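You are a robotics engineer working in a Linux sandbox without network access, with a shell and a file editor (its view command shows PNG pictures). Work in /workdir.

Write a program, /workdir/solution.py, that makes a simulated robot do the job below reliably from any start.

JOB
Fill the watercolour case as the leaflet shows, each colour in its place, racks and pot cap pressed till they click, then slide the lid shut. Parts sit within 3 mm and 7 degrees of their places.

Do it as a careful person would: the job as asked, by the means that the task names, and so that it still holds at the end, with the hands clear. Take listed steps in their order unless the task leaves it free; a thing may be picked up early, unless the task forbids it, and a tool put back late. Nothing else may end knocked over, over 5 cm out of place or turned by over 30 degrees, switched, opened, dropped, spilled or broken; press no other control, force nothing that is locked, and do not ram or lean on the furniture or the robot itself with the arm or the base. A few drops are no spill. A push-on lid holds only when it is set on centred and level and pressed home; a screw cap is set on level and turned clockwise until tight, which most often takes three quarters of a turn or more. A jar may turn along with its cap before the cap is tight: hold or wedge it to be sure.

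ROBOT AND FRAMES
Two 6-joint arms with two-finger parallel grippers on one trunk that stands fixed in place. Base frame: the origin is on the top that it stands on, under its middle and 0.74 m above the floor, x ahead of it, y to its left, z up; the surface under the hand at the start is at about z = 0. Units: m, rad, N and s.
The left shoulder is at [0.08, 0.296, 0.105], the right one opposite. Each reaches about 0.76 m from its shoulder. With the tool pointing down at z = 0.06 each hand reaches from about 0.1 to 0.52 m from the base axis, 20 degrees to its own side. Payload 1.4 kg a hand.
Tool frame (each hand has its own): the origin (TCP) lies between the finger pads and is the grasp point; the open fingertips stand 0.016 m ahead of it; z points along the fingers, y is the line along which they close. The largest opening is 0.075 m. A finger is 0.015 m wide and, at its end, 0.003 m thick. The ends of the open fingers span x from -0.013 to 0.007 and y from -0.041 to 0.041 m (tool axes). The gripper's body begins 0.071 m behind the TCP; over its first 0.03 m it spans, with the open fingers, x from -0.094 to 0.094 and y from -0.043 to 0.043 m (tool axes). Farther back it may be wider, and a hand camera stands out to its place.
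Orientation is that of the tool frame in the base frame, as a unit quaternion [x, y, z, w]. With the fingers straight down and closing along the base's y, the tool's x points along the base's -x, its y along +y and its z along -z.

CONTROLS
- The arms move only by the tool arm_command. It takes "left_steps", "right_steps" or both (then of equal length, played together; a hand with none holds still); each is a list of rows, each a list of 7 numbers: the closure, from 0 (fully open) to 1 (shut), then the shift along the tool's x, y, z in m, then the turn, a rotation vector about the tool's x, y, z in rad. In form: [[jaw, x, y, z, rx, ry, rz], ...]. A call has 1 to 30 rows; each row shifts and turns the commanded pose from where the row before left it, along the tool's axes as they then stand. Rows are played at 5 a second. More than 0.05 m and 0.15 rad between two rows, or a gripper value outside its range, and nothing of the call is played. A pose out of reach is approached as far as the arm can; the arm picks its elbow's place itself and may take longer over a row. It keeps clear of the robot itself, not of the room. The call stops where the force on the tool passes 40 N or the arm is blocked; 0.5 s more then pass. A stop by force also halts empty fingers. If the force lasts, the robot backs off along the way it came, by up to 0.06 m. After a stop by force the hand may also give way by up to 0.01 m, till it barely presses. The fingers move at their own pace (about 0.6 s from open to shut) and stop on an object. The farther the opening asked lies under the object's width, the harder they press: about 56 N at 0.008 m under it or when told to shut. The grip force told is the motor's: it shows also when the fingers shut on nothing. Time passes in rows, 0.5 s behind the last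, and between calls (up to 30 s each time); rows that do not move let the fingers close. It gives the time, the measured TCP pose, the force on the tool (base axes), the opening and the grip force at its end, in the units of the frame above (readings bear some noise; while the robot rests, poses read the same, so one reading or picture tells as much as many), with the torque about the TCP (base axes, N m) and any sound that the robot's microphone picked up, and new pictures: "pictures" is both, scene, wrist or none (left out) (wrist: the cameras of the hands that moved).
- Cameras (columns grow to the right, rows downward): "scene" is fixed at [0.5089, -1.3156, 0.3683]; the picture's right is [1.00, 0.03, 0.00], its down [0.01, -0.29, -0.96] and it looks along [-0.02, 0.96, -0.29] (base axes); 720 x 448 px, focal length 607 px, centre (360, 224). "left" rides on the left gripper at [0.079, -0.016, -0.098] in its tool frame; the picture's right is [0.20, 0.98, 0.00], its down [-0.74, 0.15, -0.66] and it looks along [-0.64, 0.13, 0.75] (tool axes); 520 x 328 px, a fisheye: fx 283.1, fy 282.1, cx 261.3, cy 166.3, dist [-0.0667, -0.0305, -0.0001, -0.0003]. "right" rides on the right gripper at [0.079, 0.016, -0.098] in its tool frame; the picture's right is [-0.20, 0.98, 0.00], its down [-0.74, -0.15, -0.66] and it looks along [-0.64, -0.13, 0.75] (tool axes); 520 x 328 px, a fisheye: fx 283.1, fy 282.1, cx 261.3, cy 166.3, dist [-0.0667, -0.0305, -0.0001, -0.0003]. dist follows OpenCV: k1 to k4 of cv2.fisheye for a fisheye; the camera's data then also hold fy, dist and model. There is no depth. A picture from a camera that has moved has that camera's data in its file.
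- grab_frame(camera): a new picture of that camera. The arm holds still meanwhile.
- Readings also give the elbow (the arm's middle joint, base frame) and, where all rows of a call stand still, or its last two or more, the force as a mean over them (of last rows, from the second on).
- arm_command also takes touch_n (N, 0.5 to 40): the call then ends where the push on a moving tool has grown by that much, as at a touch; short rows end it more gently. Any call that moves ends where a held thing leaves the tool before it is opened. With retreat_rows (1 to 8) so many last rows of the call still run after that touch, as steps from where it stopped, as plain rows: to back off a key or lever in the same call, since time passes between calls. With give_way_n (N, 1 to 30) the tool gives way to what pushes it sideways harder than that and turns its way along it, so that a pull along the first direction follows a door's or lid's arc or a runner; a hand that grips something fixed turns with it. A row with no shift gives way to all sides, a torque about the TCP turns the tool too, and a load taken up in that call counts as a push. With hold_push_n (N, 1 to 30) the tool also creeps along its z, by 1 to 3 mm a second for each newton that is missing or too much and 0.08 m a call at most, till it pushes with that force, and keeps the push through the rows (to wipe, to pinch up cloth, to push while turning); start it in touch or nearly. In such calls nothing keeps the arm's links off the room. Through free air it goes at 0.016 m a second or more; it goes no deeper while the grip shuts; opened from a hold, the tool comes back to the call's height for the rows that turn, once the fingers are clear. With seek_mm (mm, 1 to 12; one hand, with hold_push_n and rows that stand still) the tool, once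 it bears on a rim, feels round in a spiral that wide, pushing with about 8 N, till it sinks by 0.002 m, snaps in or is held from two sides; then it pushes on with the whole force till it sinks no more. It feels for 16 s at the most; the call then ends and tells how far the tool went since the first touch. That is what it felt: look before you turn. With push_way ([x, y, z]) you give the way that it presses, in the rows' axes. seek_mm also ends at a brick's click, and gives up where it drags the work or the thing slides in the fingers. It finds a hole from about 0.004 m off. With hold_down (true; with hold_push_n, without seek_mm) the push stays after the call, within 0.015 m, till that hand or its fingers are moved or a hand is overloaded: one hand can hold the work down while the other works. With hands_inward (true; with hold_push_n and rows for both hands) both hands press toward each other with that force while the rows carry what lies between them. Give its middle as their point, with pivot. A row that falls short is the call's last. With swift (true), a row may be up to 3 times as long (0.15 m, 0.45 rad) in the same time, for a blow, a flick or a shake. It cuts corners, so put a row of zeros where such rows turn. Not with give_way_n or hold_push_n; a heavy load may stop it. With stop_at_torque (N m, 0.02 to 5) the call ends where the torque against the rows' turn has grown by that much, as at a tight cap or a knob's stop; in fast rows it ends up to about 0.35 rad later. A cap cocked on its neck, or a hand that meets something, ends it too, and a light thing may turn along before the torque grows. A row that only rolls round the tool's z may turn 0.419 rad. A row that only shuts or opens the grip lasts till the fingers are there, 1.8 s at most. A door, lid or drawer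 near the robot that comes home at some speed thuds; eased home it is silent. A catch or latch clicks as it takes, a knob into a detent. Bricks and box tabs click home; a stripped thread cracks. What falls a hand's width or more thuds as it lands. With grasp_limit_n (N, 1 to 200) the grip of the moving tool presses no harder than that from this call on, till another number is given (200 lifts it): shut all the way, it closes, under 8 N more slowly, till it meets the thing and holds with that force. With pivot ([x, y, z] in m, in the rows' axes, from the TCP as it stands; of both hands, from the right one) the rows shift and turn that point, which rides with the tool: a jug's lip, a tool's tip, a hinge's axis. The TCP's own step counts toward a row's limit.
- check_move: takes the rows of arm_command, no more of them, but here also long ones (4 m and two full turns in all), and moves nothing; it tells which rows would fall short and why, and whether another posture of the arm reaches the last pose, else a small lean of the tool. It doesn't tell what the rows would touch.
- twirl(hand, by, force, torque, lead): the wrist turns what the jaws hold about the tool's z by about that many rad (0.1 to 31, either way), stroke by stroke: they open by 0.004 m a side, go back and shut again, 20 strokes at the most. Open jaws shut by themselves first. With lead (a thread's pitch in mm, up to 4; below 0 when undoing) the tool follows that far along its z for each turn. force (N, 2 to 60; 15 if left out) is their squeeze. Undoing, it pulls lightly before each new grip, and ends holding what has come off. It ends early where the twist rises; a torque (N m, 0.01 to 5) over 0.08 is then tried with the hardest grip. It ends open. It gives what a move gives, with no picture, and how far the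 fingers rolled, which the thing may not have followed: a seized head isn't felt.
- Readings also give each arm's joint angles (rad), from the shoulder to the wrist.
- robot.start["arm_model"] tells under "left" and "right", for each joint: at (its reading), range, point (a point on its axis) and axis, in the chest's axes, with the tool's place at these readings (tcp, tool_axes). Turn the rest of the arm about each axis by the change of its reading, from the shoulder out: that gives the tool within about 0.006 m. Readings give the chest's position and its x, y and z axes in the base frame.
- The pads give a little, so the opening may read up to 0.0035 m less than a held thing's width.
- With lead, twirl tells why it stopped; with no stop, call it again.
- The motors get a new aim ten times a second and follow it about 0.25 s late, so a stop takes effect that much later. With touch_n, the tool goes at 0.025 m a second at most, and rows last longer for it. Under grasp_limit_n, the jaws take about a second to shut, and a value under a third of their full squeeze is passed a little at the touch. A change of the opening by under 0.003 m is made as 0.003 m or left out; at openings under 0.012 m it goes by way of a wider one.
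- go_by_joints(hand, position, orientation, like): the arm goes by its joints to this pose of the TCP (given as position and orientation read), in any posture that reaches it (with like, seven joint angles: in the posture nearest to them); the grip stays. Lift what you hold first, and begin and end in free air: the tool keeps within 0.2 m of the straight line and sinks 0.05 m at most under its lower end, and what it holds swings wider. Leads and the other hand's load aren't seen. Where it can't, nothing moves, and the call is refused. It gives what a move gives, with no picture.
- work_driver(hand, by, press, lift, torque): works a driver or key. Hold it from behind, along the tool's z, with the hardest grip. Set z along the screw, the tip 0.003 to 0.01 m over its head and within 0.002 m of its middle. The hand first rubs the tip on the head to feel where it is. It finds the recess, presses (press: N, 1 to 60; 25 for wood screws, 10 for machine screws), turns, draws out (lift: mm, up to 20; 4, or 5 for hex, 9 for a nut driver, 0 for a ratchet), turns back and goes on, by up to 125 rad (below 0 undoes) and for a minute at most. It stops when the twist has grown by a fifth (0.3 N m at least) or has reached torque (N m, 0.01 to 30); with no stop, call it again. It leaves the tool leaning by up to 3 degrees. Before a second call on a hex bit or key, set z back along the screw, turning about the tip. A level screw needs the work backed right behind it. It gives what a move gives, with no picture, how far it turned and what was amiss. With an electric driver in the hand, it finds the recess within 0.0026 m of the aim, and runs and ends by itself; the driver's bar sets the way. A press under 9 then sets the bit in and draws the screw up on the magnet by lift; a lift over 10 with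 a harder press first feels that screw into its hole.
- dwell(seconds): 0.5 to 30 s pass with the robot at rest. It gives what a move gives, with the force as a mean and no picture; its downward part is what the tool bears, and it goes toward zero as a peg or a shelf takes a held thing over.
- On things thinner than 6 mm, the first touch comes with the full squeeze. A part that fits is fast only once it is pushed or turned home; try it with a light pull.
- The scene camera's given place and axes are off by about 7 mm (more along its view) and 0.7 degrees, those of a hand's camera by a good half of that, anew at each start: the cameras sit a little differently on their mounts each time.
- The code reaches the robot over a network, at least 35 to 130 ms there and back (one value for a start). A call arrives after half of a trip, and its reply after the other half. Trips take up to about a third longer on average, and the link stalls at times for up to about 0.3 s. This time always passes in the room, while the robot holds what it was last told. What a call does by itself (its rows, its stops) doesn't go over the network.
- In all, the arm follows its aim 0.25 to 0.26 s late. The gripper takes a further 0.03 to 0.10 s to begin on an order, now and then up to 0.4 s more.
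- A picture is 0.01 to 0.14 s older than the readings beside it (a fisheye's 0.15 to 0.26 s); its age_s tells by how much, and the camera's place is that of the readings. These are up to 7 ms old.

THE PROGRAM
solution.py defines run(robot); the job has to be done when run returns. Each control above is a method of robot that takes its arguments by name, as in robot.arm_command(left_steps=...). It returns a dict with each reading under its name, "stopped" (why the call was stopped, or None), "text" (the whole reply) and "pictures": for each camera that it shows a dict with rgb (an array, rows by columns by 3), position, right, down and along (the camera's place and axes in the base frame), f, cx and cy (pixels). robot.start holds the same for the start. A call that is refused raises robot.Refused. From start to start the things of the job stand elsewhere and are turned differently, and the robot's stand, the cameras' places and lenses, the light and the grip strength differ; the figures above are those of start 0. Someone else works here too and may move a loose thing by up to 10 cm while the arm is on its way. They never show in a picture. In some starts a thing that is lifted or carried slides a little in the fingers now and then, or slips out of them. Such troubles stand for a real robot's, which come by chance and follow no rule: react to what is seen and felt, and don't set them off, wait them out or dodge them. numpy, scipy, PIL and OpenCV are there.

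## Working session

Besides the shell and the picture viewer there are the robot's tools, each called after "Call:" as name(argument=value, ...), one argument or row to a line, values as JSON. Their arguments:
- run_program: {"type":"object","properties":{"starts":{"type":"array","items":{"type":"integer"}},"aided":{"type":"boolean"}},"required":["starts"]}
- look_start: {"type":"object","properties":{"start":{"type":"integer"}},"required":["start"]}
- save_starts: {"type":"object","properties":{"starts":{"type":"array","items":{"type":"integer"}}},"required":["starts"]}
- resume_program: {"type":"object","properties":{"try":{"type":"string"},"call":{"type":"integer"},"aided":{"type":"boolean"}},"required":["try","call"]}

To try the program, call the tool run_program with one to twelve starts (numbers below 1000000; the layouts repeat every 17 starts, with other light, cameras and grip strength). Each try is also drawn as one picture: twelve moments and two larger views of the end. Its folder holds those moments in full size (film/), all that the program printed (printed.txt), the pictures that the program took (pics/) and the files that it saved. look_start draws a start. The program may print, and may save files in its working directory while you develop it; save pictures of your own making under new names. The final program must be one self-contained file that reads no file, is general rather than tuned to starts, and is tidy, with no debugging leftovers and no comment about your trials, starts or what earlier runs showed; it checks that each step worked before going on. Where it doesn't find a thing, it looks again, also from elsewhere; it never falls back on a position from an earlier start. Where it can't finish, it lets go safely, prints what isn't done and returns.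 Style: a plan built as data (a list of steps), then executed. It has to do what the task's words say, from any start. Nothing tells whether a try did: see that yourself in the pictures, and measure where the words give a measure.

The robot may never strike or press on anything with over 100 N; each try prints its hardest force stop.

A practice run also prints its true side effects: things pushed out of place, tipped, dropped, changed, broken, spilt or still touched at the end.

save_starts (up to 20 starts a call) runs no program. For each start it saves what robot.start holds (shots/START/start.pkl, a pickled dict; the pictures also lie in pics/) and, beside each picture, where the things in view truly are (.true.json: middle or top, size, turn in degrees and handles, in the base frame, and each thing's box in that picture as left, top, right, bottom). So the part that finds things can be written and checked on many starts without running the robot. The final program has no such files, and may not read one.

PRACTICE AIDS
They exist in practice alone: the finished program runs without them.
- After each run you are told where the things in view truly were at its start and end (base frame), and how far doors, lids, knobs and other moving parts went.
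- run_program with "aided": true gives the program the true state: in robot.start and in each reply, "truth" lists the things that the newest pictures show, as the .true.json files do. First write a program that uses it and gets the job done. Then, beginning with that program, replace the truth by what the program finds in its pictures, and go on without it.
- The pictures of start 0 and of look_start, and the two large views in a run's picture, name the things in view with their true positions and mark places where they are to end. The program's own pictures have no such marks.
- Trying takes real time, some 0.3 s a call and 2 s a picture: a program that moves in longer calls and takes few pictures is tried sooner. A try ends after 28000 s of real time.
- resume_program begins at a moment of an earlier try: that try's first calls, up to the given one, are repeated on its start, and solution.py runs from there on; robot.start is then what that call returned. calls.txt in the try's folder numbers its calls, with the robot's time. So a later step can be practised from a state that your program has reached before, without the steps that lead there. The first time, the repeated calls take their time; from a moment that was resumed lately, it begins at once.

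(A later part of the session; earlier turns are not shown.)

```bash
cd /workdir && cat src/d_arm.py src/f_parts.py
```

```text
# ---------------------------------------------------------------- one arm

FULL_GAP = 0.075
PAD = np.array([0.00075, 0, 0.0125])    # the point of the pads that takes a part, in the tool frame
PLAY = 0.001 * np.array([3.5, 1, 0.5, 2.5, 3.5, 2])      # a link trails its motor by this much
STIFFNESS = np.array([80, 80, 80, 10, 10, 10])           # of the motors, in N m per rad
OFFSETS, SAG, MOUNT = slice(0, 6), slice(6, 9), slice(9, 15)
ERROR_DOUBT = np.array([0.03] + [0.05] * 5 + [0.03] * 3 + [0.004] * 3 + [0.012] * 3)


def levers(q):
    """How far out the hand hangs from the shoulder, the elbow and the wrist, in the joints' places."""
    slope = q[..., 1] + q[..., 2] - np.pi / 2
    wrist = -0.13 * np.sin(slope + q[..., 3] - np.pi / 2)
    elbow = wrist + FOREARM[0] * np.cos(slope) + FOREARM[1] * np.sin(slope)
    return np.stack([elbow + UPPER_ARM * np.sin(q[..., 1]), elbow, wrist], -1)


class Arm:
    """An arm with what is known of its errors. Joint angles are the links' true ones unless named motor or aim."""

    def __init__(self, robot, name):
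        self.robot, self.name, self.side = robot, name, 1 if name == "left" else -1
        points = robot.start["arm_model"][name]["point"]
        self.root = np.round(robot.start["chest position"], 2) * (1, 1, 0) + (*points[0][:2], robot.start["chest position"][2])
        self.errors = np.zeros(len(ERROR_DOUBT))
        self.motor, self.way = None, np.zeros(6)
        self.clicks = 0                 # of parts that it heard click home, less those that it heard pop out
        self.read(robot.start)
        self.nominal_mount = inv(forward(self.root, self.motor)) @ View(robot.start["pictures"][name]).T
        self.aim, self.synced = self.motor.copy(), False
        self.rub, self.stops = np.ones(6), np.full(6, 2)    # each joint's friction over the usual, and from how many stops
        self.opening = self.gap
        self.held = self.hold = None    # the part in the fingers, and its pose in the tool frame
        self.grasp = None               # how it was taken
        self.gain = np.ones(3)          # the camera's white balance
        self.probe = View(robot.start["pictures"][name])    # to try out what a picture would show
        self.probe.T = self.mount
        self.probe.blocked |= self.probe.cover([np.vstack(finger_hulls(gap)[:4]) for gap in (0, FULL_GAP)] + finger_hulls(0)[4:], 4)
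        self.probe.blocked[:12] = self.probe.blocked[-12:] = True

    def read(self, reply):
        j, s = reply[self.name + "_joint angles"], self.side
        motor = np.array([-s * j[0], j[1], j[3], j[4], s * (j[5] - np.pi / 2), s * j[6]])
        position = forward(self.root, motor)[:3, 3]
        J = jacobian(self.root, motor, position)[:3]
        motor += J.T @ np.linalg.solve(J @ J.T + 0.02 * np.eye(3), reply[self.name + "_position"] - position)
        if self.motor is not None:
            self.way = np.clip(self.way + (motor - self.motor) / np.maximum(PLAY, 0.002), -1, 1)
        self.motor, self.reply = motor, reply
        self.gap = reply[self.name + "_finger_gap"]
        self.listen(reply)

    def listen(self, reply):
        heard = reply.get("heard") or ""
        self.clicks += heard.count("snap") - heard.count("pop")
        return reply

    def bend(self, q):
        """True minus motor angles, without the play."""
        bend = np.zeros(np.shape(q)) + self.errors[OFFSETS]
        bend[..., 1:4] += self.errors[SAG] * levers(q)
        return bend

    def joints(self, motor, way):
        return motor + self.bend(motor) - PLAY * way

    @property
    def q(self):
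        return self.joints(self.motor, self.way)

    @property
    def tool(self):
        return forward(self.root, self.q)

    @property
    def mount(self):
        return nudge(self.nominal_mount, self.errors[MOUNT])

    @property
    def load(self):
        """Balls round what is held, in the tool frame."""
        return None if self.held is None else placed(self.hold, self.held.kind.balls)

    @property
    def empty(self):
        """Whether the fingers have shut farther than what they took would let them."""
        return self.gap < max(self.grasp.width - 0.005, 0.0003)

    def friction(self, q):
        """How far a moving motor trails its aim."""
        shoulder, _, wrist = np.abs(levers(q))
        return 0.001 * self.rub * (7, np.clip(66 * shoulder - 2, 8, 30), 18, 13 + 35 * wrist, 13, 14)

    def strain(self, q, point, force):
        """How far the motors must be aimed past their angles for a point of the tool to exert a force."""
        return jacobian(self.root, q, apply(forward(self.root, q), point))[:3].T @ force / STIFFNESS

    def give(self, way):
        """How far the pads give way to a newton along a way."""
        return self.strain(self.q, PAD, way) ** 2 @ STIFFNESS

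    def droop(self, q):
        """How far the weight of the arm and of what it holds takes the motors past their aim."""
        load = 0 if self.held is None else self.strain(q, self.hold[:3, 3], self.held.kind.weight * UP)
        return np.r_[0, levers(q) * (0.014, 0.005, 0.02), 0, 0] - load

    def lag(self):
        """How far the motors trail their aim, in units of their friction."""
        return (self.aim + self.droop(self.q) - self.motor) / self.friction(self.q)

    def slack(self, q):
        """How far the motors stay from their limits at these angles; -1 where there are none."""
        motor = q - self.bend(q)
        return np.nan_to_num(np.minimum(motor - JOINT_LOW, JOINT_HIGH - motor).min(-1), nan=-1)

    def self_gap(self, q, gap):
        """How clear of the robot itself the hand is for the controller, which goes by the motors' angles."""
        upper, _, tool = arm_balls(self.root, q - self.bend(q))
        hand = placed(tool, hand_balls(self.side, gap))
        foot = (box_distance(hand[..., :3] - self.root * (1, 1, 0), -FOOT, FOOT) - hand[..., 3]).min(-1)
        return np.min([foot, ball_gap(hand, upper[..., 2:, :]), ball_gap(hand, MAST_BALLS[:10])], 0)

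    def balls(self):
        upper, fore, tool = arm_balls(self.root, self.q)
        return np.vstack([upper, fore, placed(tool, hand_balls(self.side, self.gap))])

    def outline(self, q):
        """Fewer and larger balls round the arm at some angles."""
        upper, fore, tool = arm_balls(self.root, q)
        return np.vstack([upper, fore, placed(tool, HAND_OUTLINE)])

    def reach(self, tools):
        """The angles for poses of the tool, which are leant outward about the pads where they are too far away."""
        pads = apply(tools, PAD)
        axes = np.cross(unit((pads - self.root) * (1, 1, 0)), UP)
        q = inverse(self.root, pose(pads) @ rot(np.multiply.outer(np.arange(0, 0.25, 0.005), axes)) @ pose(-pads) @ tools)
        able = (q - self.bend(q))[..., 2] > JOINT_LOW[2] + 0.06
        if not able.any(0).all():
            raise Trouble(f"the {self.name} arm can't reach")
        return np.take_along_axis(q, able.argmax(0)[None, ..., None], 0)[0]

    def sync(self):
        """Tell the controller the motors' aim anew, since steps add up with small errors; failing that, where they stand."""
        for aim in np.clip([self.aim] * self.synced + [self.motor], JOINT_LOW + 0.01, JOINT_HIGH - 0.01):
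            T = forward(self.root, aim)
            with suppress(self.robot.Refused):
                self.read(self.robot.go_by_joints(
                    hand=self.name, position=T[:3, 3].tolist(), orientation=Rotation.from_matrix(T[:3, :3]).as_quat().tolist(),
                    like=list(self.reply[self.name + "_joint angles"])))
                self.aim, self.synced = aim, True
                return
        self.aim, self.synced = self.motor.copy(), False

    def play(self, aims, pace=0.04, still=0, **options):
        """Lead the motors' aim through a list of angles, by at most pace metres a row."""
        path = [self.aim]
        for aim in np.clip(np.reshape(aims, (-1, 6)), JOINT_LOW, JOINT_HIGH):
            poses = forward(self.root, np.linspace(path[-1], aim, 9))
            steps = between(poses[:-1], poses[1:])
            count = 8 * max(norm(steps[:, :3]).max() / pace, norm(steps[:, 3:]).max() / min(0.135, 5 * pace))
            path += list(np.linspace(path[-1], aim, int(count) + 2)[1:])
        path += path[-1:] * still
        for first in range(1, len(path), 30):
            aims = np.array([self.aim] + path[first:first + 30])
            poses = forward(self.root, aims)
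            steps = inv(poses[:-1]) @ poses[1:]
            rows = np.c_[np.full(len(steps), np.clip(1 - self.opening / FULL_GAP, 0, 1)), steps[:, :3, 3], rotvec(steps)]
            reply = self.robot.arm_command(**{self.name + "_steps": rows.tolist()}, **options)
            self.read(reply)
            self.aim, short = aims[-1], "out of reach" in reply["text"]
            if (reply["stopped"] or "leant on" in reply["text"] or np.abs(self.aim - self.motor).max() > 0.35
                    or short and norm(between(poses[-1], forward(self.root, self.motor))[:3]) > 0.03):
                self.aim, self.synced = self.motor.copy(), False
                raise Trouble(f"the {self.name} arm was held up: {reply['stopped'] or 'it fell short'}")
            if short:
                self.sync()

    def follow(self, path, pace=0.04, still=1, forces=(0 * UP,), point=PAD, **options):
        """Lead the links through a list of angles, aiming ahead by the friction, the play and the forces to bear on with."""
        aims, last, play, run = [], self.q, self.way, np.zeros(6)
        lead = np.clip(self.lag(), -0.7, 0.7)
        shares = np.linspace(0, len(forces) - 1, len(path) + 1)[1:]
        for q, force in zip(path, np.transpose([np.interp(shares, range(len(forces)), f) for f in np.transpose(forces)])):
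            step = np.where(np.abs(q - last) > 0.002, q - last, 0)
            last, run = last + step, np.where(run * step < 0, 0, run) + step
            lead, play = (np.where(step, np.sign(step), old) for old in (lead, play))
            aims.append(q - self.bend(q - self.bend(q)) + PLAY * play + self.friction(q) * lead - self.droop(q)
                        + self.strain(q, point, force))
        self.play(aims, pace, still, **options)
        if still and not np.any(forces) and self.tool[2, 3] > 0.07:
            self.stops = self.stops + (np.abs(run) > 0.035)
            self.rub = self.rub * (1 + (np.abs(run) > 0.035) * np.clip(lead * self.lag() - 1, -0.7, 0.7) / self.stops)

    def glide(self, *targets, pace=0.012, **options):
        """Lead the tool along straight lines through poses."""
        poses = [self.tool]
        for T in targets:
            start, step = poses[-1], between(poses[-1], T)
            shares = np.linspace(0, 1, 2 + int(max(norm(step[:3]), 0.15 * norm(step[3:])) / max(0.9 * pace, 0.005)))
            poses += [nudge(start, share * step) for share in shares[1:]]
        self.follow(self.reach(np.array(poses[1:])), pace, **options)

    def push(self, force, point=PAD, **options):
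        """Aim the motors so that a point of the tool bears on what it touches with a force."""
        strain = self.strain(self.q, point, force)
        self.play([self.motor - self.droop(self.q) + strain + np.clip(strain, -self.friction(self.q), self.friction(self.q))], **options)

    def grip(self, opening, **options):
        self.opening = opening
        self.play([], still=2, **options)

    def look(self, bodies):
        """A picture, in which the balls bodies stand in the way."""
        view = View(self.listen(self.robot.grab_frame(camera=self.name))["pictures"][self.name])
        view.arm, view.motor, view.way, view.gap, view.bodies = self, self.motor, self.way, self.gap, bodies
        self.locate(view)
        self.mask(view)
        return view

    def locate(self, view):
        view.tool = forward(self.root, self.joints(view.motor, view.way))
        view.T = view.tool @ self.mount

    def mask(self, view):
        view.balance(self.gain)
        fingers = view.cover([apply(view.tool, hull) for hull in finger_hulls(view.gap)], 3)
        view.blocked = view.off_lens | fingers | view.cover_balls(view.bodies)


# ---------------------------------------------------------------- the parts and how to find them

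# Tones on a scale on which the table has TABLE_TONE.
TABLE_TONE = 12
PAINTS = {"yellow": (17.3, 16, 8.1), "orange": (17.1, 12.1, 7.2), "red": (14.7, 8.2, 8.4), "pink": (17.1, 13, 15),
          "purple": (11.5, 8.9, 13.2), "blue": (8, 9.8, 15.4), "teal": (7.8, 13.8, 14.5), "green": (8.6, 13.1, 8.3),
          "brown": (11.4, 9.4, 8.1), "black": (8.6, 8.5, 8.5)}
TOP_TONES = {"pan": (15.5, 15.3, 15.5), "rack": (13.9, 13.8, 14.1), "well": (13.2, 13.1, 13.2), "pot": (11.9, 12, 12.3),
             "cap": (7.5, 9.6, 13.8), "brush": (13, 8.3, 8.5)}


def unlike(tone, colour):
    """The squared distance of a tone from a colour, in units of what shade, which deepens it, and glare do to it."""
    seen, wanted = np.log(tone), np.log(colour)
    light = seen.mean(-1) - wanted.mean()
    hue = wanted - wanted.mean()
    off = seen - wanted - light[..., None]
    deeper = off @ unit(hue)
    return (((light + 0.05) / np.where(light < -0.05, 0.2, 0.14)) ** 2 + (norm(off) ** 2 - deeper ** 2) / 0.03 ** 2
            + ((deeper + 0.6 * norm(hue) * light) / (0.025 + 0.2 * norm(hue))) ** 2)


def match_paints(parts):
    """All different paints for the loose pans whose paint was seen, and how unlike these are in all."""
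    pans = [part for part in parts if part.paints and part.seat is None]
    names = [name for name in PAINTS if not any(part.colour == name for part in parts if part.seat is not None)]
    costs = np.reshape([np.minimum(unlike(pan.paints, PAINTS[name]), 60).mean() for pan in pans for name in names], (len(pans), len(names)))
    rows, columns = linear_sum_assignment(costs)
    return {pans[row]: names[column] for row, column in zip(rows, columns)}, costs[rows, columns].sum()


def upright(x, y, z):
    return (-x, -y, 0), (x, y, z)


class Kind:
    """A sort of part: its wire, its boxes in mm, the turns that leave it the same and the ways it can lie."""

    def __init__(self, name, count, wire, boxes, symmetry, turns=(), patch=None, propped=0, weight=0.0, outline=None, warmth=0):
        self.name, self.count, self.wire, self.boxes, self.symmetry = name, count, wire, boxes, symmetry
        self.patch = patch          # where its paint shows, in mm: half length, half width, height
        self.propped = propped      # how high over the board it is laid out
        self.weight = weight        # in N, where it matters
        self.outline, self.warmth = outline, warmth     # a large thing's wire against the table, and the sign of its colour
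        self.round = len(symmetry) > 2 and symmetry[1, 2, 2] == 1
        low, high = MM * np.array(boxes[0])
        self.middle, self.half = (low + high) / 2, (high - low) / 2
        self.corners = MM * np.vstack([box_corners(*box) for box in boxes])
        self.surface = np.c_[(*combinations(*(np.linspace(a, b, np.clip(int((b - a) / 0.001), 2, 45)) for a, b in zip(low, high))),)]
        self.surface = self.surface[box_distance(self.surface, low, high) > -1e-6]
        if self.round:
            self.surface = self.surface[norm(self.surface[:, :2]) <= high[0]]
        self.rim = np.vstack([ring(high[0] / MM, z, ANY) if self.round else loop(rectangle(*high[:2] / MM, z), ANY, 5)
                              for z in (low[2] / MM, high[2] / MM)])[:, :3]
        self.rests = [shift(z=-apply(turn @ pose(-self.middle), self.corners)[:, 2].min()) @ turn @ pose(-self.middle)
                      for turn in (np.eye(4), *turns)]
        radius = self.half.min()
        centres = combinations(*(np.linspace(a + radius, b - radius, 1 + int(np.ceil((b - a - 2 * radius) / 0.03 - 1e-6)))
                                 for a, b in zip(low, high)))
        self.balls = np.c_[(*centres, np.full(len(centres[0]), radius))]

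    def upper_wire(self, eye, up=UP):
        """The wire without the low edges of a tall part, which a seat may hide."""
        wire = self.wire(eye, up)
        return wire[wire[:, 2] > self.middle[2] + 0.002] if self.half[2] > 0.006 and up[2] > 0.7 else wire


HALF_TURN, ALL_ROUND = np.array([0, np.pi]), np.arange(24) * 15 * DEG
ON_SIDE, ON_END, OVER = rot_y(np.pi / 2), rot_x(np.pi / 2), rot_y(np.pi)
PAN_KIND = Kind("pan", 10, pan_wire, [upright(10, 15, 14)], rot_z(HALF_TURN), (ON_SIDE, ON_END, OVER), (6, 10, 13))
RACK_KIND = Kind("rack", 2, rack_wire, [upright(*RACK)], rot_z(HALF_TURN))
WELL_KIND = Kind("well", 2, well_wire, [upright(16, 16, 17)], rot_z(ALL_ROUND), (ON_SIDE,))
POT_KIND = Kind("pot", 1, pot_wire, [upright(19, 19, 24)], rot_z(ALL_ROUND), (ON_SIDE,))
CAP_KIND = Kind("cap", 1, cap_wire, [upright(CAP[0], *CAP)], rot_z(ALL_ROUND), (), (11, 11, 10))
BRUSH_KIND = Kind("brush", 1, brush_wire, [((-80, -4.5, -4.5), (80, 4.5, 4.5))], rot_x(ALL_ROUND), (), (35, 1, 3), 7.5)
LID_KIND = Kind("lid", 1, lid_wire, [upright(*LID), upright(*HANDLE)], rot_z(HALF_TURN), propped=7, weight=1.8)
CASE_KIND = Kind("case", 1, case_wire, [upright(CASE_LENGTH, CASE_WIDTH, CASE_HEIGHT)], rot_z([0]), outline=case_outline, warmth=1)
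BOARD_KIND = Kind("board", 2, board_wire, [upright(*BOARD_SIZE, BOARD_HEIGHT)], rot_z([0]), outline=board_outline, warmth=-1)
LARGE_KINDS, CLICKING_KINDS = (LID_KIND, CASE_KIND, BOARD_KIND), (RACK_KIND, CAP_KIND)
KINDS = (LID_KIND, RACK_KIND, BRUSH_KIND, CAP_KIND, WELL_KIND, POT_KIND, PAN_KIND)


@dataclass(eq=False)
class Part:
    kind: Kind
    T: np.ndarray
    score: float = 0.0
    tone: np.ndarray = None     # of its upper face, when it was found
    paints: list = field(default_factory=list)      # the tones that a pan's paint was seen in
    colour: str = None          # of that paint
    seat: np.ndarray = None     # its pose in the case, once it is there
    drags: int = 0              # how often it has been dragged

    @property
    def middle(self):
        return apply(self.T, self.kind.middle)

    def covers(self, other):
        """Whether the middle of another thing lies within this one's outline."""
        return box_distance(apply(inv(self.T), other.middle)[:2], -self.kind.half[:2], self.kind.half[:2]) < 0

    def overlaps(self, other):
        return any(box_distance(apply(inv(a.T), b.middle) - a.kind.middle, -a.kind.half, a.kind.half) < 0.9 * b.kind.half[:2].min()
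                   for a, b in ((self, other), (other, self)))


def paint_at(view, kind, T):
    """The tone of a part's paint if it lies at T, or None where that doesn't show."""
    if kind.patch is None:
        return None
    if kind is not BRUSH_KIND and apply(inv(T), view.eye)[2] < MM * kind.patch[2] + 0.2 * norm(view.eye - T[:3, 3]):
        return None
    x, y = combinations(np.linspace(-1, 1, 5), np.linspace(-1, 1, 5))
    pixels = view.project(apply(T, MM * np.c_[x, y, 1 + 0 * x] * kind.patch))
    shown = view.sees(pixels)
    return np.median(sample(view.tone, pixels[shown]), 0) if shown.sum() > 5 else None


class Mosaic:
    """Several views merged into a plan of the edges that lie at a height over the ground."""
    STEP, WAYS = 0.0015, 12

    def __init__(self, views, ground, low, high, height):
        x, y = np.meshgrid(*(np.arange(a, b, self.STEP) for a, b in zip(low, high)))
        self.points = np.dstack([x, y, ground(np.dstack([x, y, 0 * x]), 0.01) + height])
        edges, self.seen = np.zeros(x.shape + (2,), np.float32), np.zeros(x.shape, np.float32)
        for view in views:
            rows, columns = np.nonzero(worth(view, self.points[::8, ::8]) > 0.01)
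            if len(rows) == 0:
                continue
            window = tuple(slice(max(0, 8 * i.min() - 8), 8 * i.max() + 8) for i in (rows, columns))
            weight = cv2.erode(np.float32(worth(view, self.points[window])), np.ones((3, 3)))
            plan = sample(view.tone, view.project(self.points[window]))
            gx, gy = (cv2.Sobel(plan, cv2.CV_32F, *order, scale=1 / 8) for order in ((1, 0), (0, 1)))
            tensor = np.dstack([(gx * gx - gy * gy).mean(2), 2 * (gx * gy).mean(2), (gx * gx + gy * gy).mean(2)])
            tensor = cv2.GaussianBlur(tensor, (0, 0), 0.9)
            edges[window] += tensor[..., :2] * (weight / (tensor[..., 2] + 0.16 ** 2))[..., None]
            self.seen[window] += weight
        edges /= self.seen[..., None] + 0.01
        angles = 2 * np.pi * np.arange(self.WAYS) / self.WAYS
        self.maps = [np.pad(edges @ np.float32([-np.cos(a), -np.sin(a)]), 100) for a in angles]

    def peaks(self, wire, period):
        """The level poses that best fit a wire seen from above, the best first."""
        wire = wire[np.linspace(0, len(wire) - 1, min(len(wire), 56)).astype(int)]
        height, width = self.seen.shape
        best, turn = np.full((height, width), -1, np.float32), np.zeros((height, width))
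        for yaw in np.arange(0, period + 1e-6, np.clip(0.003 / norm(wire[:, :2]).max(), 0.035, 0.17)):
            spots = np.round(apply(rot_z(yaw), wire[:, :3]) / self.STEP).astype(int) + 100
            ways = np.round((np.arctan2(wire[:, 4], wire[:, 3]) + yaw) * self.WAYS / np.pi).astype(int) % self.WAYS
            total = np.zeros((height, width), np.float32)
            for (u, v, _), way in zip(spots, ways):
                total += self.maps[way][v:v + height, u:u + width]
            turn[total > best] = yaw
            np.maximum(best, total, out=best)
        best /= len(wire)
        rows, columns = np.nonzero((best == cv2.dilate(best, np.ones((9, 9)))) & (best > 0.17))
        found = sorted(zip(best[rows, columns], rows, columns), reverse=True)[:80]
        return [pose(self.points[r, c]) @ rot_z(turn[r, c]) for _, r, c in found]
```

```bash
cd /workdir && cat src/g_room.py src/i_find.py && cat dev.py && cat x21.py
```

```text
# ---------------------------------------------------------------- the room and ways through it

WALL = 0.17
SLATS = [((13, y - 4, 0), (113, y + 4, 14)) for y in (75, -75)]
BRUSH_RESTS = [((-57, y - 3, 0), (-39, y + 3, 13.5)) for y in (55, -48)]
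PRONGS = [((x - 2, y - 3, 0), (x + 2, y + 3, 20)) for x in (-55, -41) for y in (55, -48)]
FORKS = [((x - 3, -7.5, 0), (x + 3, 7.5, 34)) for x in (-110, 26.5)]
UPRIGHT, FOLDED, TUCKED = np.array([[0, -0.15, 1.7, 1.3, 0, 0], [0, -0.75, 2.15, 1.2, 0, 0], [0, -0.72, 1.2, 1.4, 0, 0]])
HEADROOM = 0.02


def posture(reach, height, tilt):
    """The angles that hold the tool so far out and up, tilted outward by so many degrees."""
    return inverse(0.105 * UP, shift(reach, 0, height) @ rot_y(-tilt * DEG) @ DOWN)


def moved(arm, q, way):
    """Angles near q that shift the tool by about a way."""
    J = jacobian(arm.root, q, forward(arm.root, q)[:3, 3]) * np.array([1, 1, 1, 0.15, 0.15, 0.15])[:, None]
    q = q + J.T @ np.linalg.solve(J @ J.T + 0.0005 * np.eye(6), np.r_[way, 0, 0, 0])
    return np.clip(q, JOINT_LOW + arm.bend(q) + 0.02, JOINT_HIGH + arm.bend(q) - 0.02)


class Room:
    """What is known to stand where, and how clear of it an arm stays."""

    def __init__(self, arms, bench):
        self.arms, self.bench = arms, bench
        self.leaflet, self.leaflet_doubt = bench, (0.035, 0.15)
        self.wall = WALL - 0.02     # till the bench has been measured
        self.boards, self.case, self.parts = [], None, []
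        self.mishaps = []       # the tool's poses at troubles, to be shunned
        self.phantoms = []      # the kinds and places of parts that a close look didn't find
        self.random = np.random.default_rng(0)

    def other(self, arm):
        return self.arms[1 - self.arms.index(arm)]

    def look(self, arm):
        return arm.look(np.vstack([MAST_BALLS, arm_balls(arm.root, arm.q)[0], self.other(arm).balls()]))

    def put_case(self, T):
        self.case.T = level(T)
        for part in self.parts:
            if part.seat is not None:
                part.T = self.case.T @ part.seat

    def missing(self, kind):
        return kind.count - sum(part.kind is kind for part in self.parts)

    def vacant(self, part):
        return not any(part.overlaps(other) for other in self.parts if other.kind is not LID_KIND)

    def name_paints(self):
        for pan, name in match_paints(self.parts)[0].items():
            pan.colour = name

    def behind_walls(self, points, eye):
        return behind(apply(inv(self.case.T), points), apply(inv(self.case.T), eye), CASE_WALLS[:4])

    def ground(self, points, soft=0.001, grow=0.0):
        """The height of the table or board under points."""
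        half = MM * np.array(BOARD_SIZE) + grow
        beside = [box_distance(apply(inv(board.T), points)[..., :2], -half, half) for board in self.boards]
        return MM * BOARD_HEIGHT * ramp(np.min(beside, 0), soft, -soft)

    def furniture(self):
        """The boards and the case as boxes: a pose, and a low and a high corner in mm."""
        if self.case is None:
            return [(self.bench, (-600, -750, 0), (0, 750, CASE_HEIGHT))]
        return ([(board.T, *board.kind.boxes[0]) for board in self.boards]
                + [(self.boards[1].T, *box) for box in SLATS + BRUSH_RESTS]
                + [(self.case.T, *box) for box in CASE_WALLS + FORKS])

    def boxes(self, skip=()):
        prongs = [(board.T, *box) for board in self.boards[1:] for box in PRONGS]
        return self.furniture() + prongs + [(part.T, *box) for part in self.parts if part not in skip for box in part.kind.boxes]

    def support(self, points, grow):
        """The height of what lies under points, loose parts aside, with each thing grown a little."""
        heights = np.zeros(len(points))
        for T, low, high in self.furniture() + [(part.T, *part.kind.boxes[0]) for part in self.parts if part.seat is not None]:
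            over = box_distance(apply(inv(T), points)[:, :2], MM * np.array(low[:2]), MM * np.array(high[:2])) < grow
            heights[over] = np.maximum(heights[over], T[2, 3] + MM * high[2])
        return heights

    def settled(self, kind, T, grow=0.0):
        """The pose in which a part comes to rest if let down from the level pose T."""
        points = apply(T, kind.surface)
        points = points[points[:, 2] < points[:, 2].min() + 0.0008]
        support = self.support(points, grow)
        middle, slope = apply(T, kind.middle), np.zeros(2)
        for step in (0.07, 0.012, 0.002):
            slopes = slope + step * np.c_[(*combinations(around(6, 1), around(6, 1)),)]
            lifts = (support - points[:, 2] - slopes @ (points - middle)[:, :2].T).max(1)
            best = (lifts + 0.0005 * norm(slopes)).argmin()
            slope = slopes[best]
        return pose(middle + lifts[best] * UP) @ rot((slope[1], -slope[0], 0)) @ pose(-middle) @ T

    def low_gap(self, balls, boxes):
        """The gap between balls and the table with these boxes on it, as far as it is small."""
        gaps = balls[..., 2] - balls[..., 3]
        low = gaps < MM * CASE_HEIGHT + 2 * HEADROOM
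        near, least = balls[low], gaps[low]
        for T, *corners in boxes if len(near) else ():
            corners = MM * np.array(corners)
            centre, size = apply(T, corners.mean(0)), norm(corners[1] - corners[0]) / 2 + 2 * HEADROOM
            close = norm(near[:, :2] - centre[:2]) - near[:, 3] < size
            gap = box_distance(apply(inv(T), near[close, :3]), *corners) - near[close, 3]
            least[close] = np.minimum(least[close], gap)
        gaps[low] = least
        return gaps.min(-1)

    def plan_gap(self, poses, outline, boxes):
        """Seen from above, how far an outline at each pose stays from boxes, the robot, the leaflet and the table's edge."""
        depth, width = np.array(self.leaflet_doubt) / MM
        boxes = boxes + [(pose(arm.root), *upright(*FOOT / MM)) for arm in self.arms] + [(np.eye(4), *upright(70, 70, 0))]
        boxes.append((self.leaflet, (-depth, -LEAFLET_WIDTH - width, 0), (300, LEAFLET_WIDTH + width, 0)))
        gaps, size = np.full(len(poses), 2 * HEADROOM), norm(outline).max() + 2 * HEADROOM
        for T, low, high, sign in [(*box, 1) for box in boxes] + [(self.bench, (-570, -700), (WALL / MM, 700), -1)]:
            def gap(points):
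                return sign * box_distance(points[..., :2], MM * np.array(low[:2]), MM * np.array(high[:2]))
            near = (gaps > -0.03) & (gap(apply(inv(T), poses[:, :3, 3])) < size)
            gaps[near] = np.minimum(gaps[near], gap(apply(inv(T) @ poses[near], outline)).min(-1))
        return gaps

    def high_gap(self, balls):
        """The gap between balls and the leaflet, the wall and the camera mast."""
        x, y, z = np.moveaxis(apply(inv(self.leaflet), balls[..., :3]), -1, 0)
        (back, top), (depth, width) = MM * np.array(LEAFLET_TOP), self.leaflet_doubt
        leaflet = np.max([(z * back - x * top) / np.hypot(back, top) - depth, np.abs(y) - MM * LEAFLET_WIDTH - width, z - top - depth], 0)
        wall = self.wall - apply(inv(self.bench), balls[..., :3])[..., 0]
        return np.minimum((np.minimum(leaflet, wall) - balls[..., 3]).min(-1), ball_gap(balls, MAST_BALLS))

    def clearance(self, arm, q, gap, load=None, boxes=None, planning=False):
        """How clear of everything an arm is at each of the angles q, with load as balls in the tool frame."""
        upper, fore, tool = arm_balls(arm.root, q)
        balls = hand_balls(arm.side, gap) if load is None else np.vstack([load, hand_balls(arm.side, gap)])
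        hand = placed(tool, balls)
        whole = np.concatenate([hand[..., ::2, :], hand[..., -1:, :], fore, upper[..., 3:, :]], -2)
        other = self.other(arm)
        other = other.outline(self.parked(other) if planning else other.q)
        return np.min([self.low_gap(np.concatenate([hand, fore[..., -2:, :]], -2), self.boxes([arm.held]) if boxes is None else boxes),
                       self.high_gap(whole), ball_gap(whole, other) - 0.025,
                       2 * arm.self_gap(q, gap), 0.7 * arm.slack(q)], 0)

    def way_out(self, arm, q, length):
        """The shift of the tool, upward or aslant, that gets an arm clearest from some angles."""
        ways = length * unit(UP + np.vstack([0 * UP, *apply(rot_z(np.arange(8) * np.pi / 4), np.outer((0.5, 1.2), (1, 0, 0)))]))
        paths = np.array([np.linspace(q, moved(arm, q, way), 7) for way in ways])
        gaps = np.minimum(self.clearance(arm, paths, arm.gap, arm.load), np.linspace(0.004, 0.03, 7))
        return ways[(gaps.mean(1) + 0.008 * ways[:, 2] / length).argmax()]

    def route(self, arm, goal):
        """Angles that lead to goal with headroom, which is less only near the ends; short steps where it is small."""
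        start, random = arm.q, self.random
        gap = max(arm.gap, arm.opening)
        boxes = self.boxes([arm.held]) + [(self.bench, (-600, -750, 0), (0, 750, CASE_HEIGHT - 15))]    # the case may be anywhere

        def paced(vias):
            path = [start, *vias, goal]
            legs = [np.linspace(a, b, 3 + int(40 * np.abs(a - b) @ (0.7, 0.6, 0.5, 0.3, 0.3, 0.15))) for a, b in zip(path, path[1:])]
            q = np.vstack(legs)
            if arm.slack(q).min() < min(0.01, arm.slack(start)):
                return None
            gaps = self.clearance(arm, q, gap, arm.load, boxes)
            needed = [gaps[end] - 0.002 + 0.03 * np.abs(q - q[end]).max(1) for end in (0, -1)]
            if np.any(gaps < np.minimum(np.min(needed, 0), HEADROOM)):
                return None
            poses = forward(arm.root, q)
            steps = between(poses[:-1], poses[1:])
            lengths = np.max([norm(steps[:, :3]), 0.3 * norm(steps[:, 3:]), 0.3 * np.abs(np.diff(q, axis=0)).max(1)], 0)
            rows = np.r_[0, np.cumsum(lengths / np.clip(0.8 * gaps[1:], 0.01, 0.037))]
            return np.transpose([np.interp(np.linspace(0, rows[-1], int(rows[-1]) + 2)[1:], rows, angles) for angles in q.T])

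        def folded(q, like):
            return np.r_[q[0], like[1:5], q[5]]

        tries = [[]]
        for way in [height * UP for height in (0.02, 0.045, 0.08, 0.13)] + [self.way_out(arm, start, 0.05)]:
            a, b = moved(arm, start, way), moved(arm, goal, way)
            tries += [[a], [b], [a, b]]
        ends = [(start, goal), [moved(arm, q, self.way_out(arm, q, 0.06)) for q in (start, goal)]]
        for like in (posture(0.3, 0.17, 8), posture(0.17, 0.16, 5), FOLDED, TUCKED):
            for first, last in ends:
                a, b = folded(first, like), folded(last, like)
                tries += [[first, *vias, last] for vias in ([a], [b], [a, b])]
        for count in [1] * 30 + [2] * 120 + [3] * 60:
            yaws = np.sort(random.uniform(min(start[0], goal[0]) - 0.6, max(start[0], goal[0]) + 0.6, count))
            first, last = ends[random.integers(2)]
            tries.append([first, *(np.r_[yaw, random.choice([FOLDED, TUCKED, posture(random.uniform(0.16, 0.4), 0.17, 8)])[1:5],
                                         random.choice([start[5], goal[5], random.uniform(-2, 2)])]
                                   for yaw in yaws[::1 if goal[0] > start[0] else -1]), last])
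        for vias in tries:
            if (path := paced(vias)) is not None:
                return path
        raise Trouble(f"the {arm.name} arm has no free way")

    def travel(self, arm, goal, **options):
        arm.sync()
        arm.follow(self.route(arm, goal), **options)

    def parked(self, arm):
        """The angles that turn an arm away from the other one, folded over its base if there is little room."""
        yaws = np.outer(arm.side * np.array([1.5, 1.8, 2.1, 2.4, 1.1, 0.7, 0.3, 0, -0.4, -0.8]), np.eye(6)[0])
        goals = np.vstack([UPRIGHT + yaws[:5], TUCKED + yaws])
        return goals[np.argmax([min(self.high_gap(arm.outline(q)), 4 * HEADROOM) for q in goals])]


# ---------------------------------------------------------------- finding the parts

VIEW_NOISE = np.diag([0.001, 0.001, 0.0004, 0.004, 0.004, 0.01]) ** 2
PLAN_HEIGHTS = MM * np.array([11, 15.5, 22, 30])


def top_tone(view, kind, T):
    """The tone of the middle of a part's upper face, on the scale of the ground round it; None if hidden."""
    top = np.abs(T[2, :3]) > 0.7
    spots = np.c_[(*combinations(*([np.sign(T[2, k])] if top[k] else np.linspace(-0.55, 0.55, 5) for k in range(3))),)]
    middle = kind.middle - (0.02, 0, 0) * np.array(kind is BRUSH_KIND)
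    face = view.project(apply(T, middle + spots * kind.half))
    ground = view.project(apply(T, middle) * (1, 1, 0) + ring(38, 0, ANY)[:, :3])
    face, ground = (sample(view.tone, pixels)[view.sees(pixels)] for pixels in (face, ground))
    return TABLE_TONE * np.median(face, 0) / np.median(ground.max(1)) if len(face) > 8 < len(ground) else None


def depth_noise(view, kind, T):
    """One picture tells a small part's distance only roughly."""
    ray = np.r_[unit(apply(T, kind.middle) - view.eye), 0, 0, 0]
    return np.outer(ray, ray) * (0.00003 / kind.half.max()) ** 2


def examine(kind, T, views, spread, wire=None, noise=VIEW_NOISE, **options):
    """A part as fitted near T in several views, scored by how well they bear it out."""
    doubt, scores, weights, tones = np.diag(np.square(spread)), [], [], []
    for view in views:
        error = noise + depth_noise(view, kind, T) * (wire is not None)
        found = fit(view, wire or kind.wire, T, doubt + error, (9, 6, 4, 2.5), paint_at(view, kind, T), **options)
        share = found.count / len((wire or kind.wire)(apply(inv(T), view.eye), T[2, :3]))
        if share < 0.3:
            continue
        scores.append(found.score)
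        weights.append(share ** 2 * (0.05 + worth(view, apply(T, kind.middle))))
        tones.append(top_tone(view, kind, found.T))
        if found.score > 0.3:
            T = nudge(T, doubt @ np.linalg.solve(doubt + error, between(T, found.T)))
            doubt = np.linalg.inv(np.linalg.inv(doubt) + np.linalg.solve(np.eye(6) + found.info @ error, found.info))
    tones = [tone for tone in tones if tone is not None]
    return Part(kind, T, np.dot(scores, weights) / (sum(weights) + 0.02), np.median(tones, 0) if tones else None)


def best_views(views, kind, T, count=3):
    corners = apply(T, np.vstack([kind.corners[:8], kind.middle]))
    worths = [worth(view, corners).mean() * view.sees(view.project(corners)).mean() ** 2 for view in views]
    return [views[k] for k in np.argsort(worths)[::-1][:count] if worths[k] > 0.15 * max(worths)]


def resting_part(room, kind, T, views):
    """The part that lies at about the level pose T, flat or leaning on an edge."""
    guesses = [room.settled(kind, T, grow) for grow in (0.002, -0.002)]
    views, parts = best_views(views, kind, guesses[0]), []
    for guess in guesses[:1 + (norm(between(*guesses)[3:]) > 0.05)]:
        spread = (0.003, 0.003, 0.0003, 0.008, 0.008, min(0.1, 0.003 / kind.half.max()))
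        if kind is LID_KIND or norm(between(T, guess)[3:]) > 0.03:
            spread = np.maximum(spread, (0, 0, 0.0015, 0.04, 0.04, 0))
        parts.append(examine(kind, guess, views, spread))
    return parts[-1] if parts[-1].score > parts[0].score + 0.04 else parts[0]


def merit(room, part):
    """A part's score, less for a wrong colour, as of a pan whose paint another one has."""
    if part.kind is LID_KIND:
        return part.score
    if part.tone is None:
        return part.score - 0.15
    strange = unlike(part.tone, TOP_TONES[part.kind.name])
    if part.kind is PAN_KIND and part.T[2, 2] > 0.7:
        part.paints = [part.tone]
        strange = match_paints(room.parts + [part])[1] - match_paints(room.parts)[1]
    return part.score - 0.02 * max(0, strange - 4)


def candidates(room, views, kind, rest, plan_at):
    """Level poses at which a part may lie one way up, the likeliest first."""
    if kind is BRUSH_KIND:
        return [T @ rot_z(end) @ shift(-MM * (BRUSH_BUTT + BRUSH_NECK) / 2) @ rest
                for T in red_streaks(views, room.bench) for end in HALF_TURN]
    wire = kind.wire(apply(inv(rest), 9 * UP), rest[2, :3])
    wire = np.c_[apply(rest, wire[:, :3]), wire[:, 3:6] @ rest[:3, :3].T]
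    plan = plan_at(PLAN_HEIGHTS[np.abs(PLAN_HEIGHTS - np.median(wire[:, 2]) - MM * kind.propped).argmin()])
    standing = abs(rest[2, 2]) > 0.9
    return [level(T) @ rot_z(end) @ rest for T in plan.peaks(wire, 0 if kind.round and standing else np.pi)
            for end in HALF_TURN[:2 - standing]]


def parts_in_case(room, kind, rest, views, plans):
    """The parts that may have fallen into the case and lie there about one way up."""
    parts = []
    for floor, plan_at in plans.items() if views else ():
        places = [T for T in candidates(room, views, kind, rest, plan_at) if room.case.covers(Part(kind, T)) and room.vacant(Part(kind, T))]
        for T in places[:5]:
            parts.append(examine(kind, shift(z=floor) @ T, views, (0.003, 0.003, 0.004, 0.25, 0.25, 0.15), hidden=room.behind_walls))
    return parts


def find_parts(room, views, points, case_views=()):
    """Add to the room's parts those missing ones that the views show among the points, or in the case."""
    hulls = [apply(room.case.T, CASE_KIND.corners), apply(room.leaflet, MM * leaflet_corners())]
    views = [view.without(hulls) for view in views]

    def plans(views, ground, points):
        return cache(lambda height: Mosaic(views, ground, points[:, :2].min(0), points[:, :2].max(0), height))

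    def belief(part):
        """A part's merit, less if it lies in an unlikely way or where a close look has found none."""
        ups = np.abs(part.T[2, :3]) > 0.7
        unlikely = 0 if part.T[2, 2] > 0.7 or part.kind is BRUSH_KIND else 0.08 if ups[0] or part.kind.round else 0.15
        misses = sum(kind is part.kind and norm(place - part.middle) < 0.012 for kind, place in room.phantoms)
        return merit(room, part) - unlikely - 0.07 * min(misses, 2)

    plan_at = plans(views, room.ground, points)
    floors = {z: plans(case_views, lambda points, soft, z=z: z + 0 * points[..., 0], hulls[0]) for z in MM * np.array([FLOOR + 1, 21, 28])}
    for kind in KINDS:
        found = []
        for rest in kind.rests if room.missing(kind) else ():
            places = [T for T in candidates(room, views, kind, rest, plan_at) if room.vacant(Part(kind, T))]
            found += [resting_part(room, kind, T, views) for T in places[:2 * room.missing(kind) + 8]]
            found += parts_in_case(room, kind, rest, case_views, floors)
            for part in sorted(found, key=belief, reverse=True):
                if room.missing(kind) and belief(part) > (0.45 if rest is kind.rests[-1] else 0.56) and room.vacant(part):
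                    room.parts.append(part)
            if not room.missing(kind):
                break
    room.name_paints()


# ================================================================ development harness
import pickle, io, glob as _glob, traceback, time as _time
np.set_printoptions(precision=1, suppress=True, linewidth=200)
QUIET = False
class Spy:
    def __init__(s, robot, count=0):
        s.robot, s.count, s.log, s.start, s.Refused, s.views = robot, count, [], robot.start, robot.Refused, []
    def __getattr__(s, name):
        def call(**k):
            s.count += 1
            r = getattr(s.robot, name)(**k)
            s.log.append((s.count, name, {a: b for a, b in k.items() if 'steps' not in a}, {a: b for a, b in r.items() if a != 'pictures'}))
            extra = [l for l in r['text'].split('\n') if not l.startswith(('left_', 'right_', 'chest', 'clock')) and 'joints allow' not in l]
            if name != 'grab_frame' and extra: note('  >>', ' | '.join(extra)[:300])
            return r
        return call
SPY = None
LINES = []
def note(*items):
    def show(x):
        if isinstance(x, np.ndarray) and x.shape == (6,): return '[%.1f %.1f %.1f | %.1f %.1f %.1f]' % (*(x[:3] / MM), *(x[3:] / DEG))
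        return str(x)
    line = ' '.join([str(SPY.count if SPY else '')] + [show(x) for x in items])
    LINES.append(line)
    if not QUIET: print(line)
def _shared():
    out = {n: v for n, v in globals().items() if isinstance(v, (type, Kind, type(note))) and getattr(v, '__module__', None) == note.__module__}
    out['SPY'] = SPY
    return out
def dump(obj, path):
    names = {id(v): n for n, v in _shared().items() if v is not None}
    class P(pickle.Pickler):
        def persistent_id(s, o): return names.get(id(o))
    with open(path, 'wb') as f: P(f).dump(obj)
def undump(path):
    class U(pickle.Unpickler):
        def persistent_load(s, n): return globals()[n]
    with open(path, 'rb') as f: return U(f).load()
def checkpoint(w, name):
    dump((SPY.count, w), f'ck_{name}.pkl'); flush(); return name + ' %ds' % (_time.time() - T0)
T0 = _time.time()
def flush():
    open('notes.txt', 'w').write('\n'.join(LINES) + '\n')
_look = Room.look
def _spied_look(room, arm):
    v = _look(room, arm)
    if SPY is not None and room.case is not None:
        SPY.views.append(dict(call=SPY.count, rgb=cv2.imencode('.jpg', v.rgb, [1, 97, cv2.IMWRITE_JPEG_SAMPLING_FACTOR, cv2.IMWRITE_JPEG_SAMPLING_FACTOR_444])[1], T=v.T, tool=v.tool, gap=v.gap, arm=arm.name, blocked=np.packbits(v.blocked), gain=v.gain, focal=v.focal, centre=v.centre, dist=v.dist,
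                              case=room.case.T, parts=[(p.kind.name, p.T, p.colour) for p in room.parts], hold=arm.hold, held=arm.held and arm.held.kind.name))
    return v
Room.look = _spied_look
Arm.force = property(lambda arm: np.array(arm.reply[arm.name + '_contact_force']))
_follow = Arm.follow
LAGS = []
def _spied_follow(arm, path, pace=0.04, still=1, forces=(0 * UP,), **k):
    q0 = arm.q
    _follow(arm, path, pace, still, forces, **k)
    if len(path): LAGS.append(dict(call=SPY.count, arm=arm.name, q0=q0, path=np.array(path), pace=pace, still=still, force=np.array(forces[-1]), aim=arm.aim, motor=arm.motor, q=arm.q, droop=arm.droop(arm.q), z=arm.tool[2, 3], friction=arm.friction(arm.q), rub=arm.rub))
Arm.follow = _spied_follow
_final_run = run
def run(robot):
    global SPY
    SPY = Spy(robot)
    try:
        if RESUME:
            SPY.count, w = undump(_glob.glob('/workdir/runs/%s*/ck_%s.pkl' % RESUME)[0])
        else:
            w = Worker(SPY)
        experiment(w)
    except Exception:
        print(" | ".join(l.strip() for l in traceback.format_exc(limit=-4).split("\n")[1:] if "~" not in l and "^" not in l)[-600:])
    finally:
        pickle.dump(dict(log=SPY.log, views=SPY.views, lags=LAGS), open('log.pkl', 'wb')); open('notes.txt', 'w').write('\n'.join(LINES) + '\n')
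def pick(w, name, colour=None, k=0):
    return [p for p in w.room.parts if p.kind.name == name and (colour is None or p.colour == colour)][k]
def truth(name, near=None):
    """the true place of a thing in the case's frame (mm), from the latest reply that lists both"""
    L = [e[3]['truth'] for e in SPY.log if e[3].get('truth')]
    if not L: return None
    cases = [t for l in L for t in l if t['name'] == 'watercolour case']
    if not cases: return None
    C = flat(*cases[-1]['centre'][:2], cases[-1]['yaw'] * DEG)
    out = [(apply(inv(C), np.array(t['centre'])) / MM, wrap(t['yaw'] - cases[-1]['yaw'], 180), t['tilt']) for t in L[-1] if name in t['name']]
    if near is not None: out = sorted(out, key=lambda o: norm(o[0][:2] - np.array(near)[:2]))[:1]
    return ' '.join('T(%.1f %.1f %.1f y%d t%d)' % (*(o[0] - (0 if near is None else np.array(near))), o[1], o[2]) for o in out)
RESUME = None
def experiment(w):
    global QUIET
    QUIET = True
    for s in PLAN[1:15]: w.done[s.name] = None
    left = work(w)
    print("LEFT", [s.name for s in left][:2], "real %.0f" % (_time.time() - T0))
```

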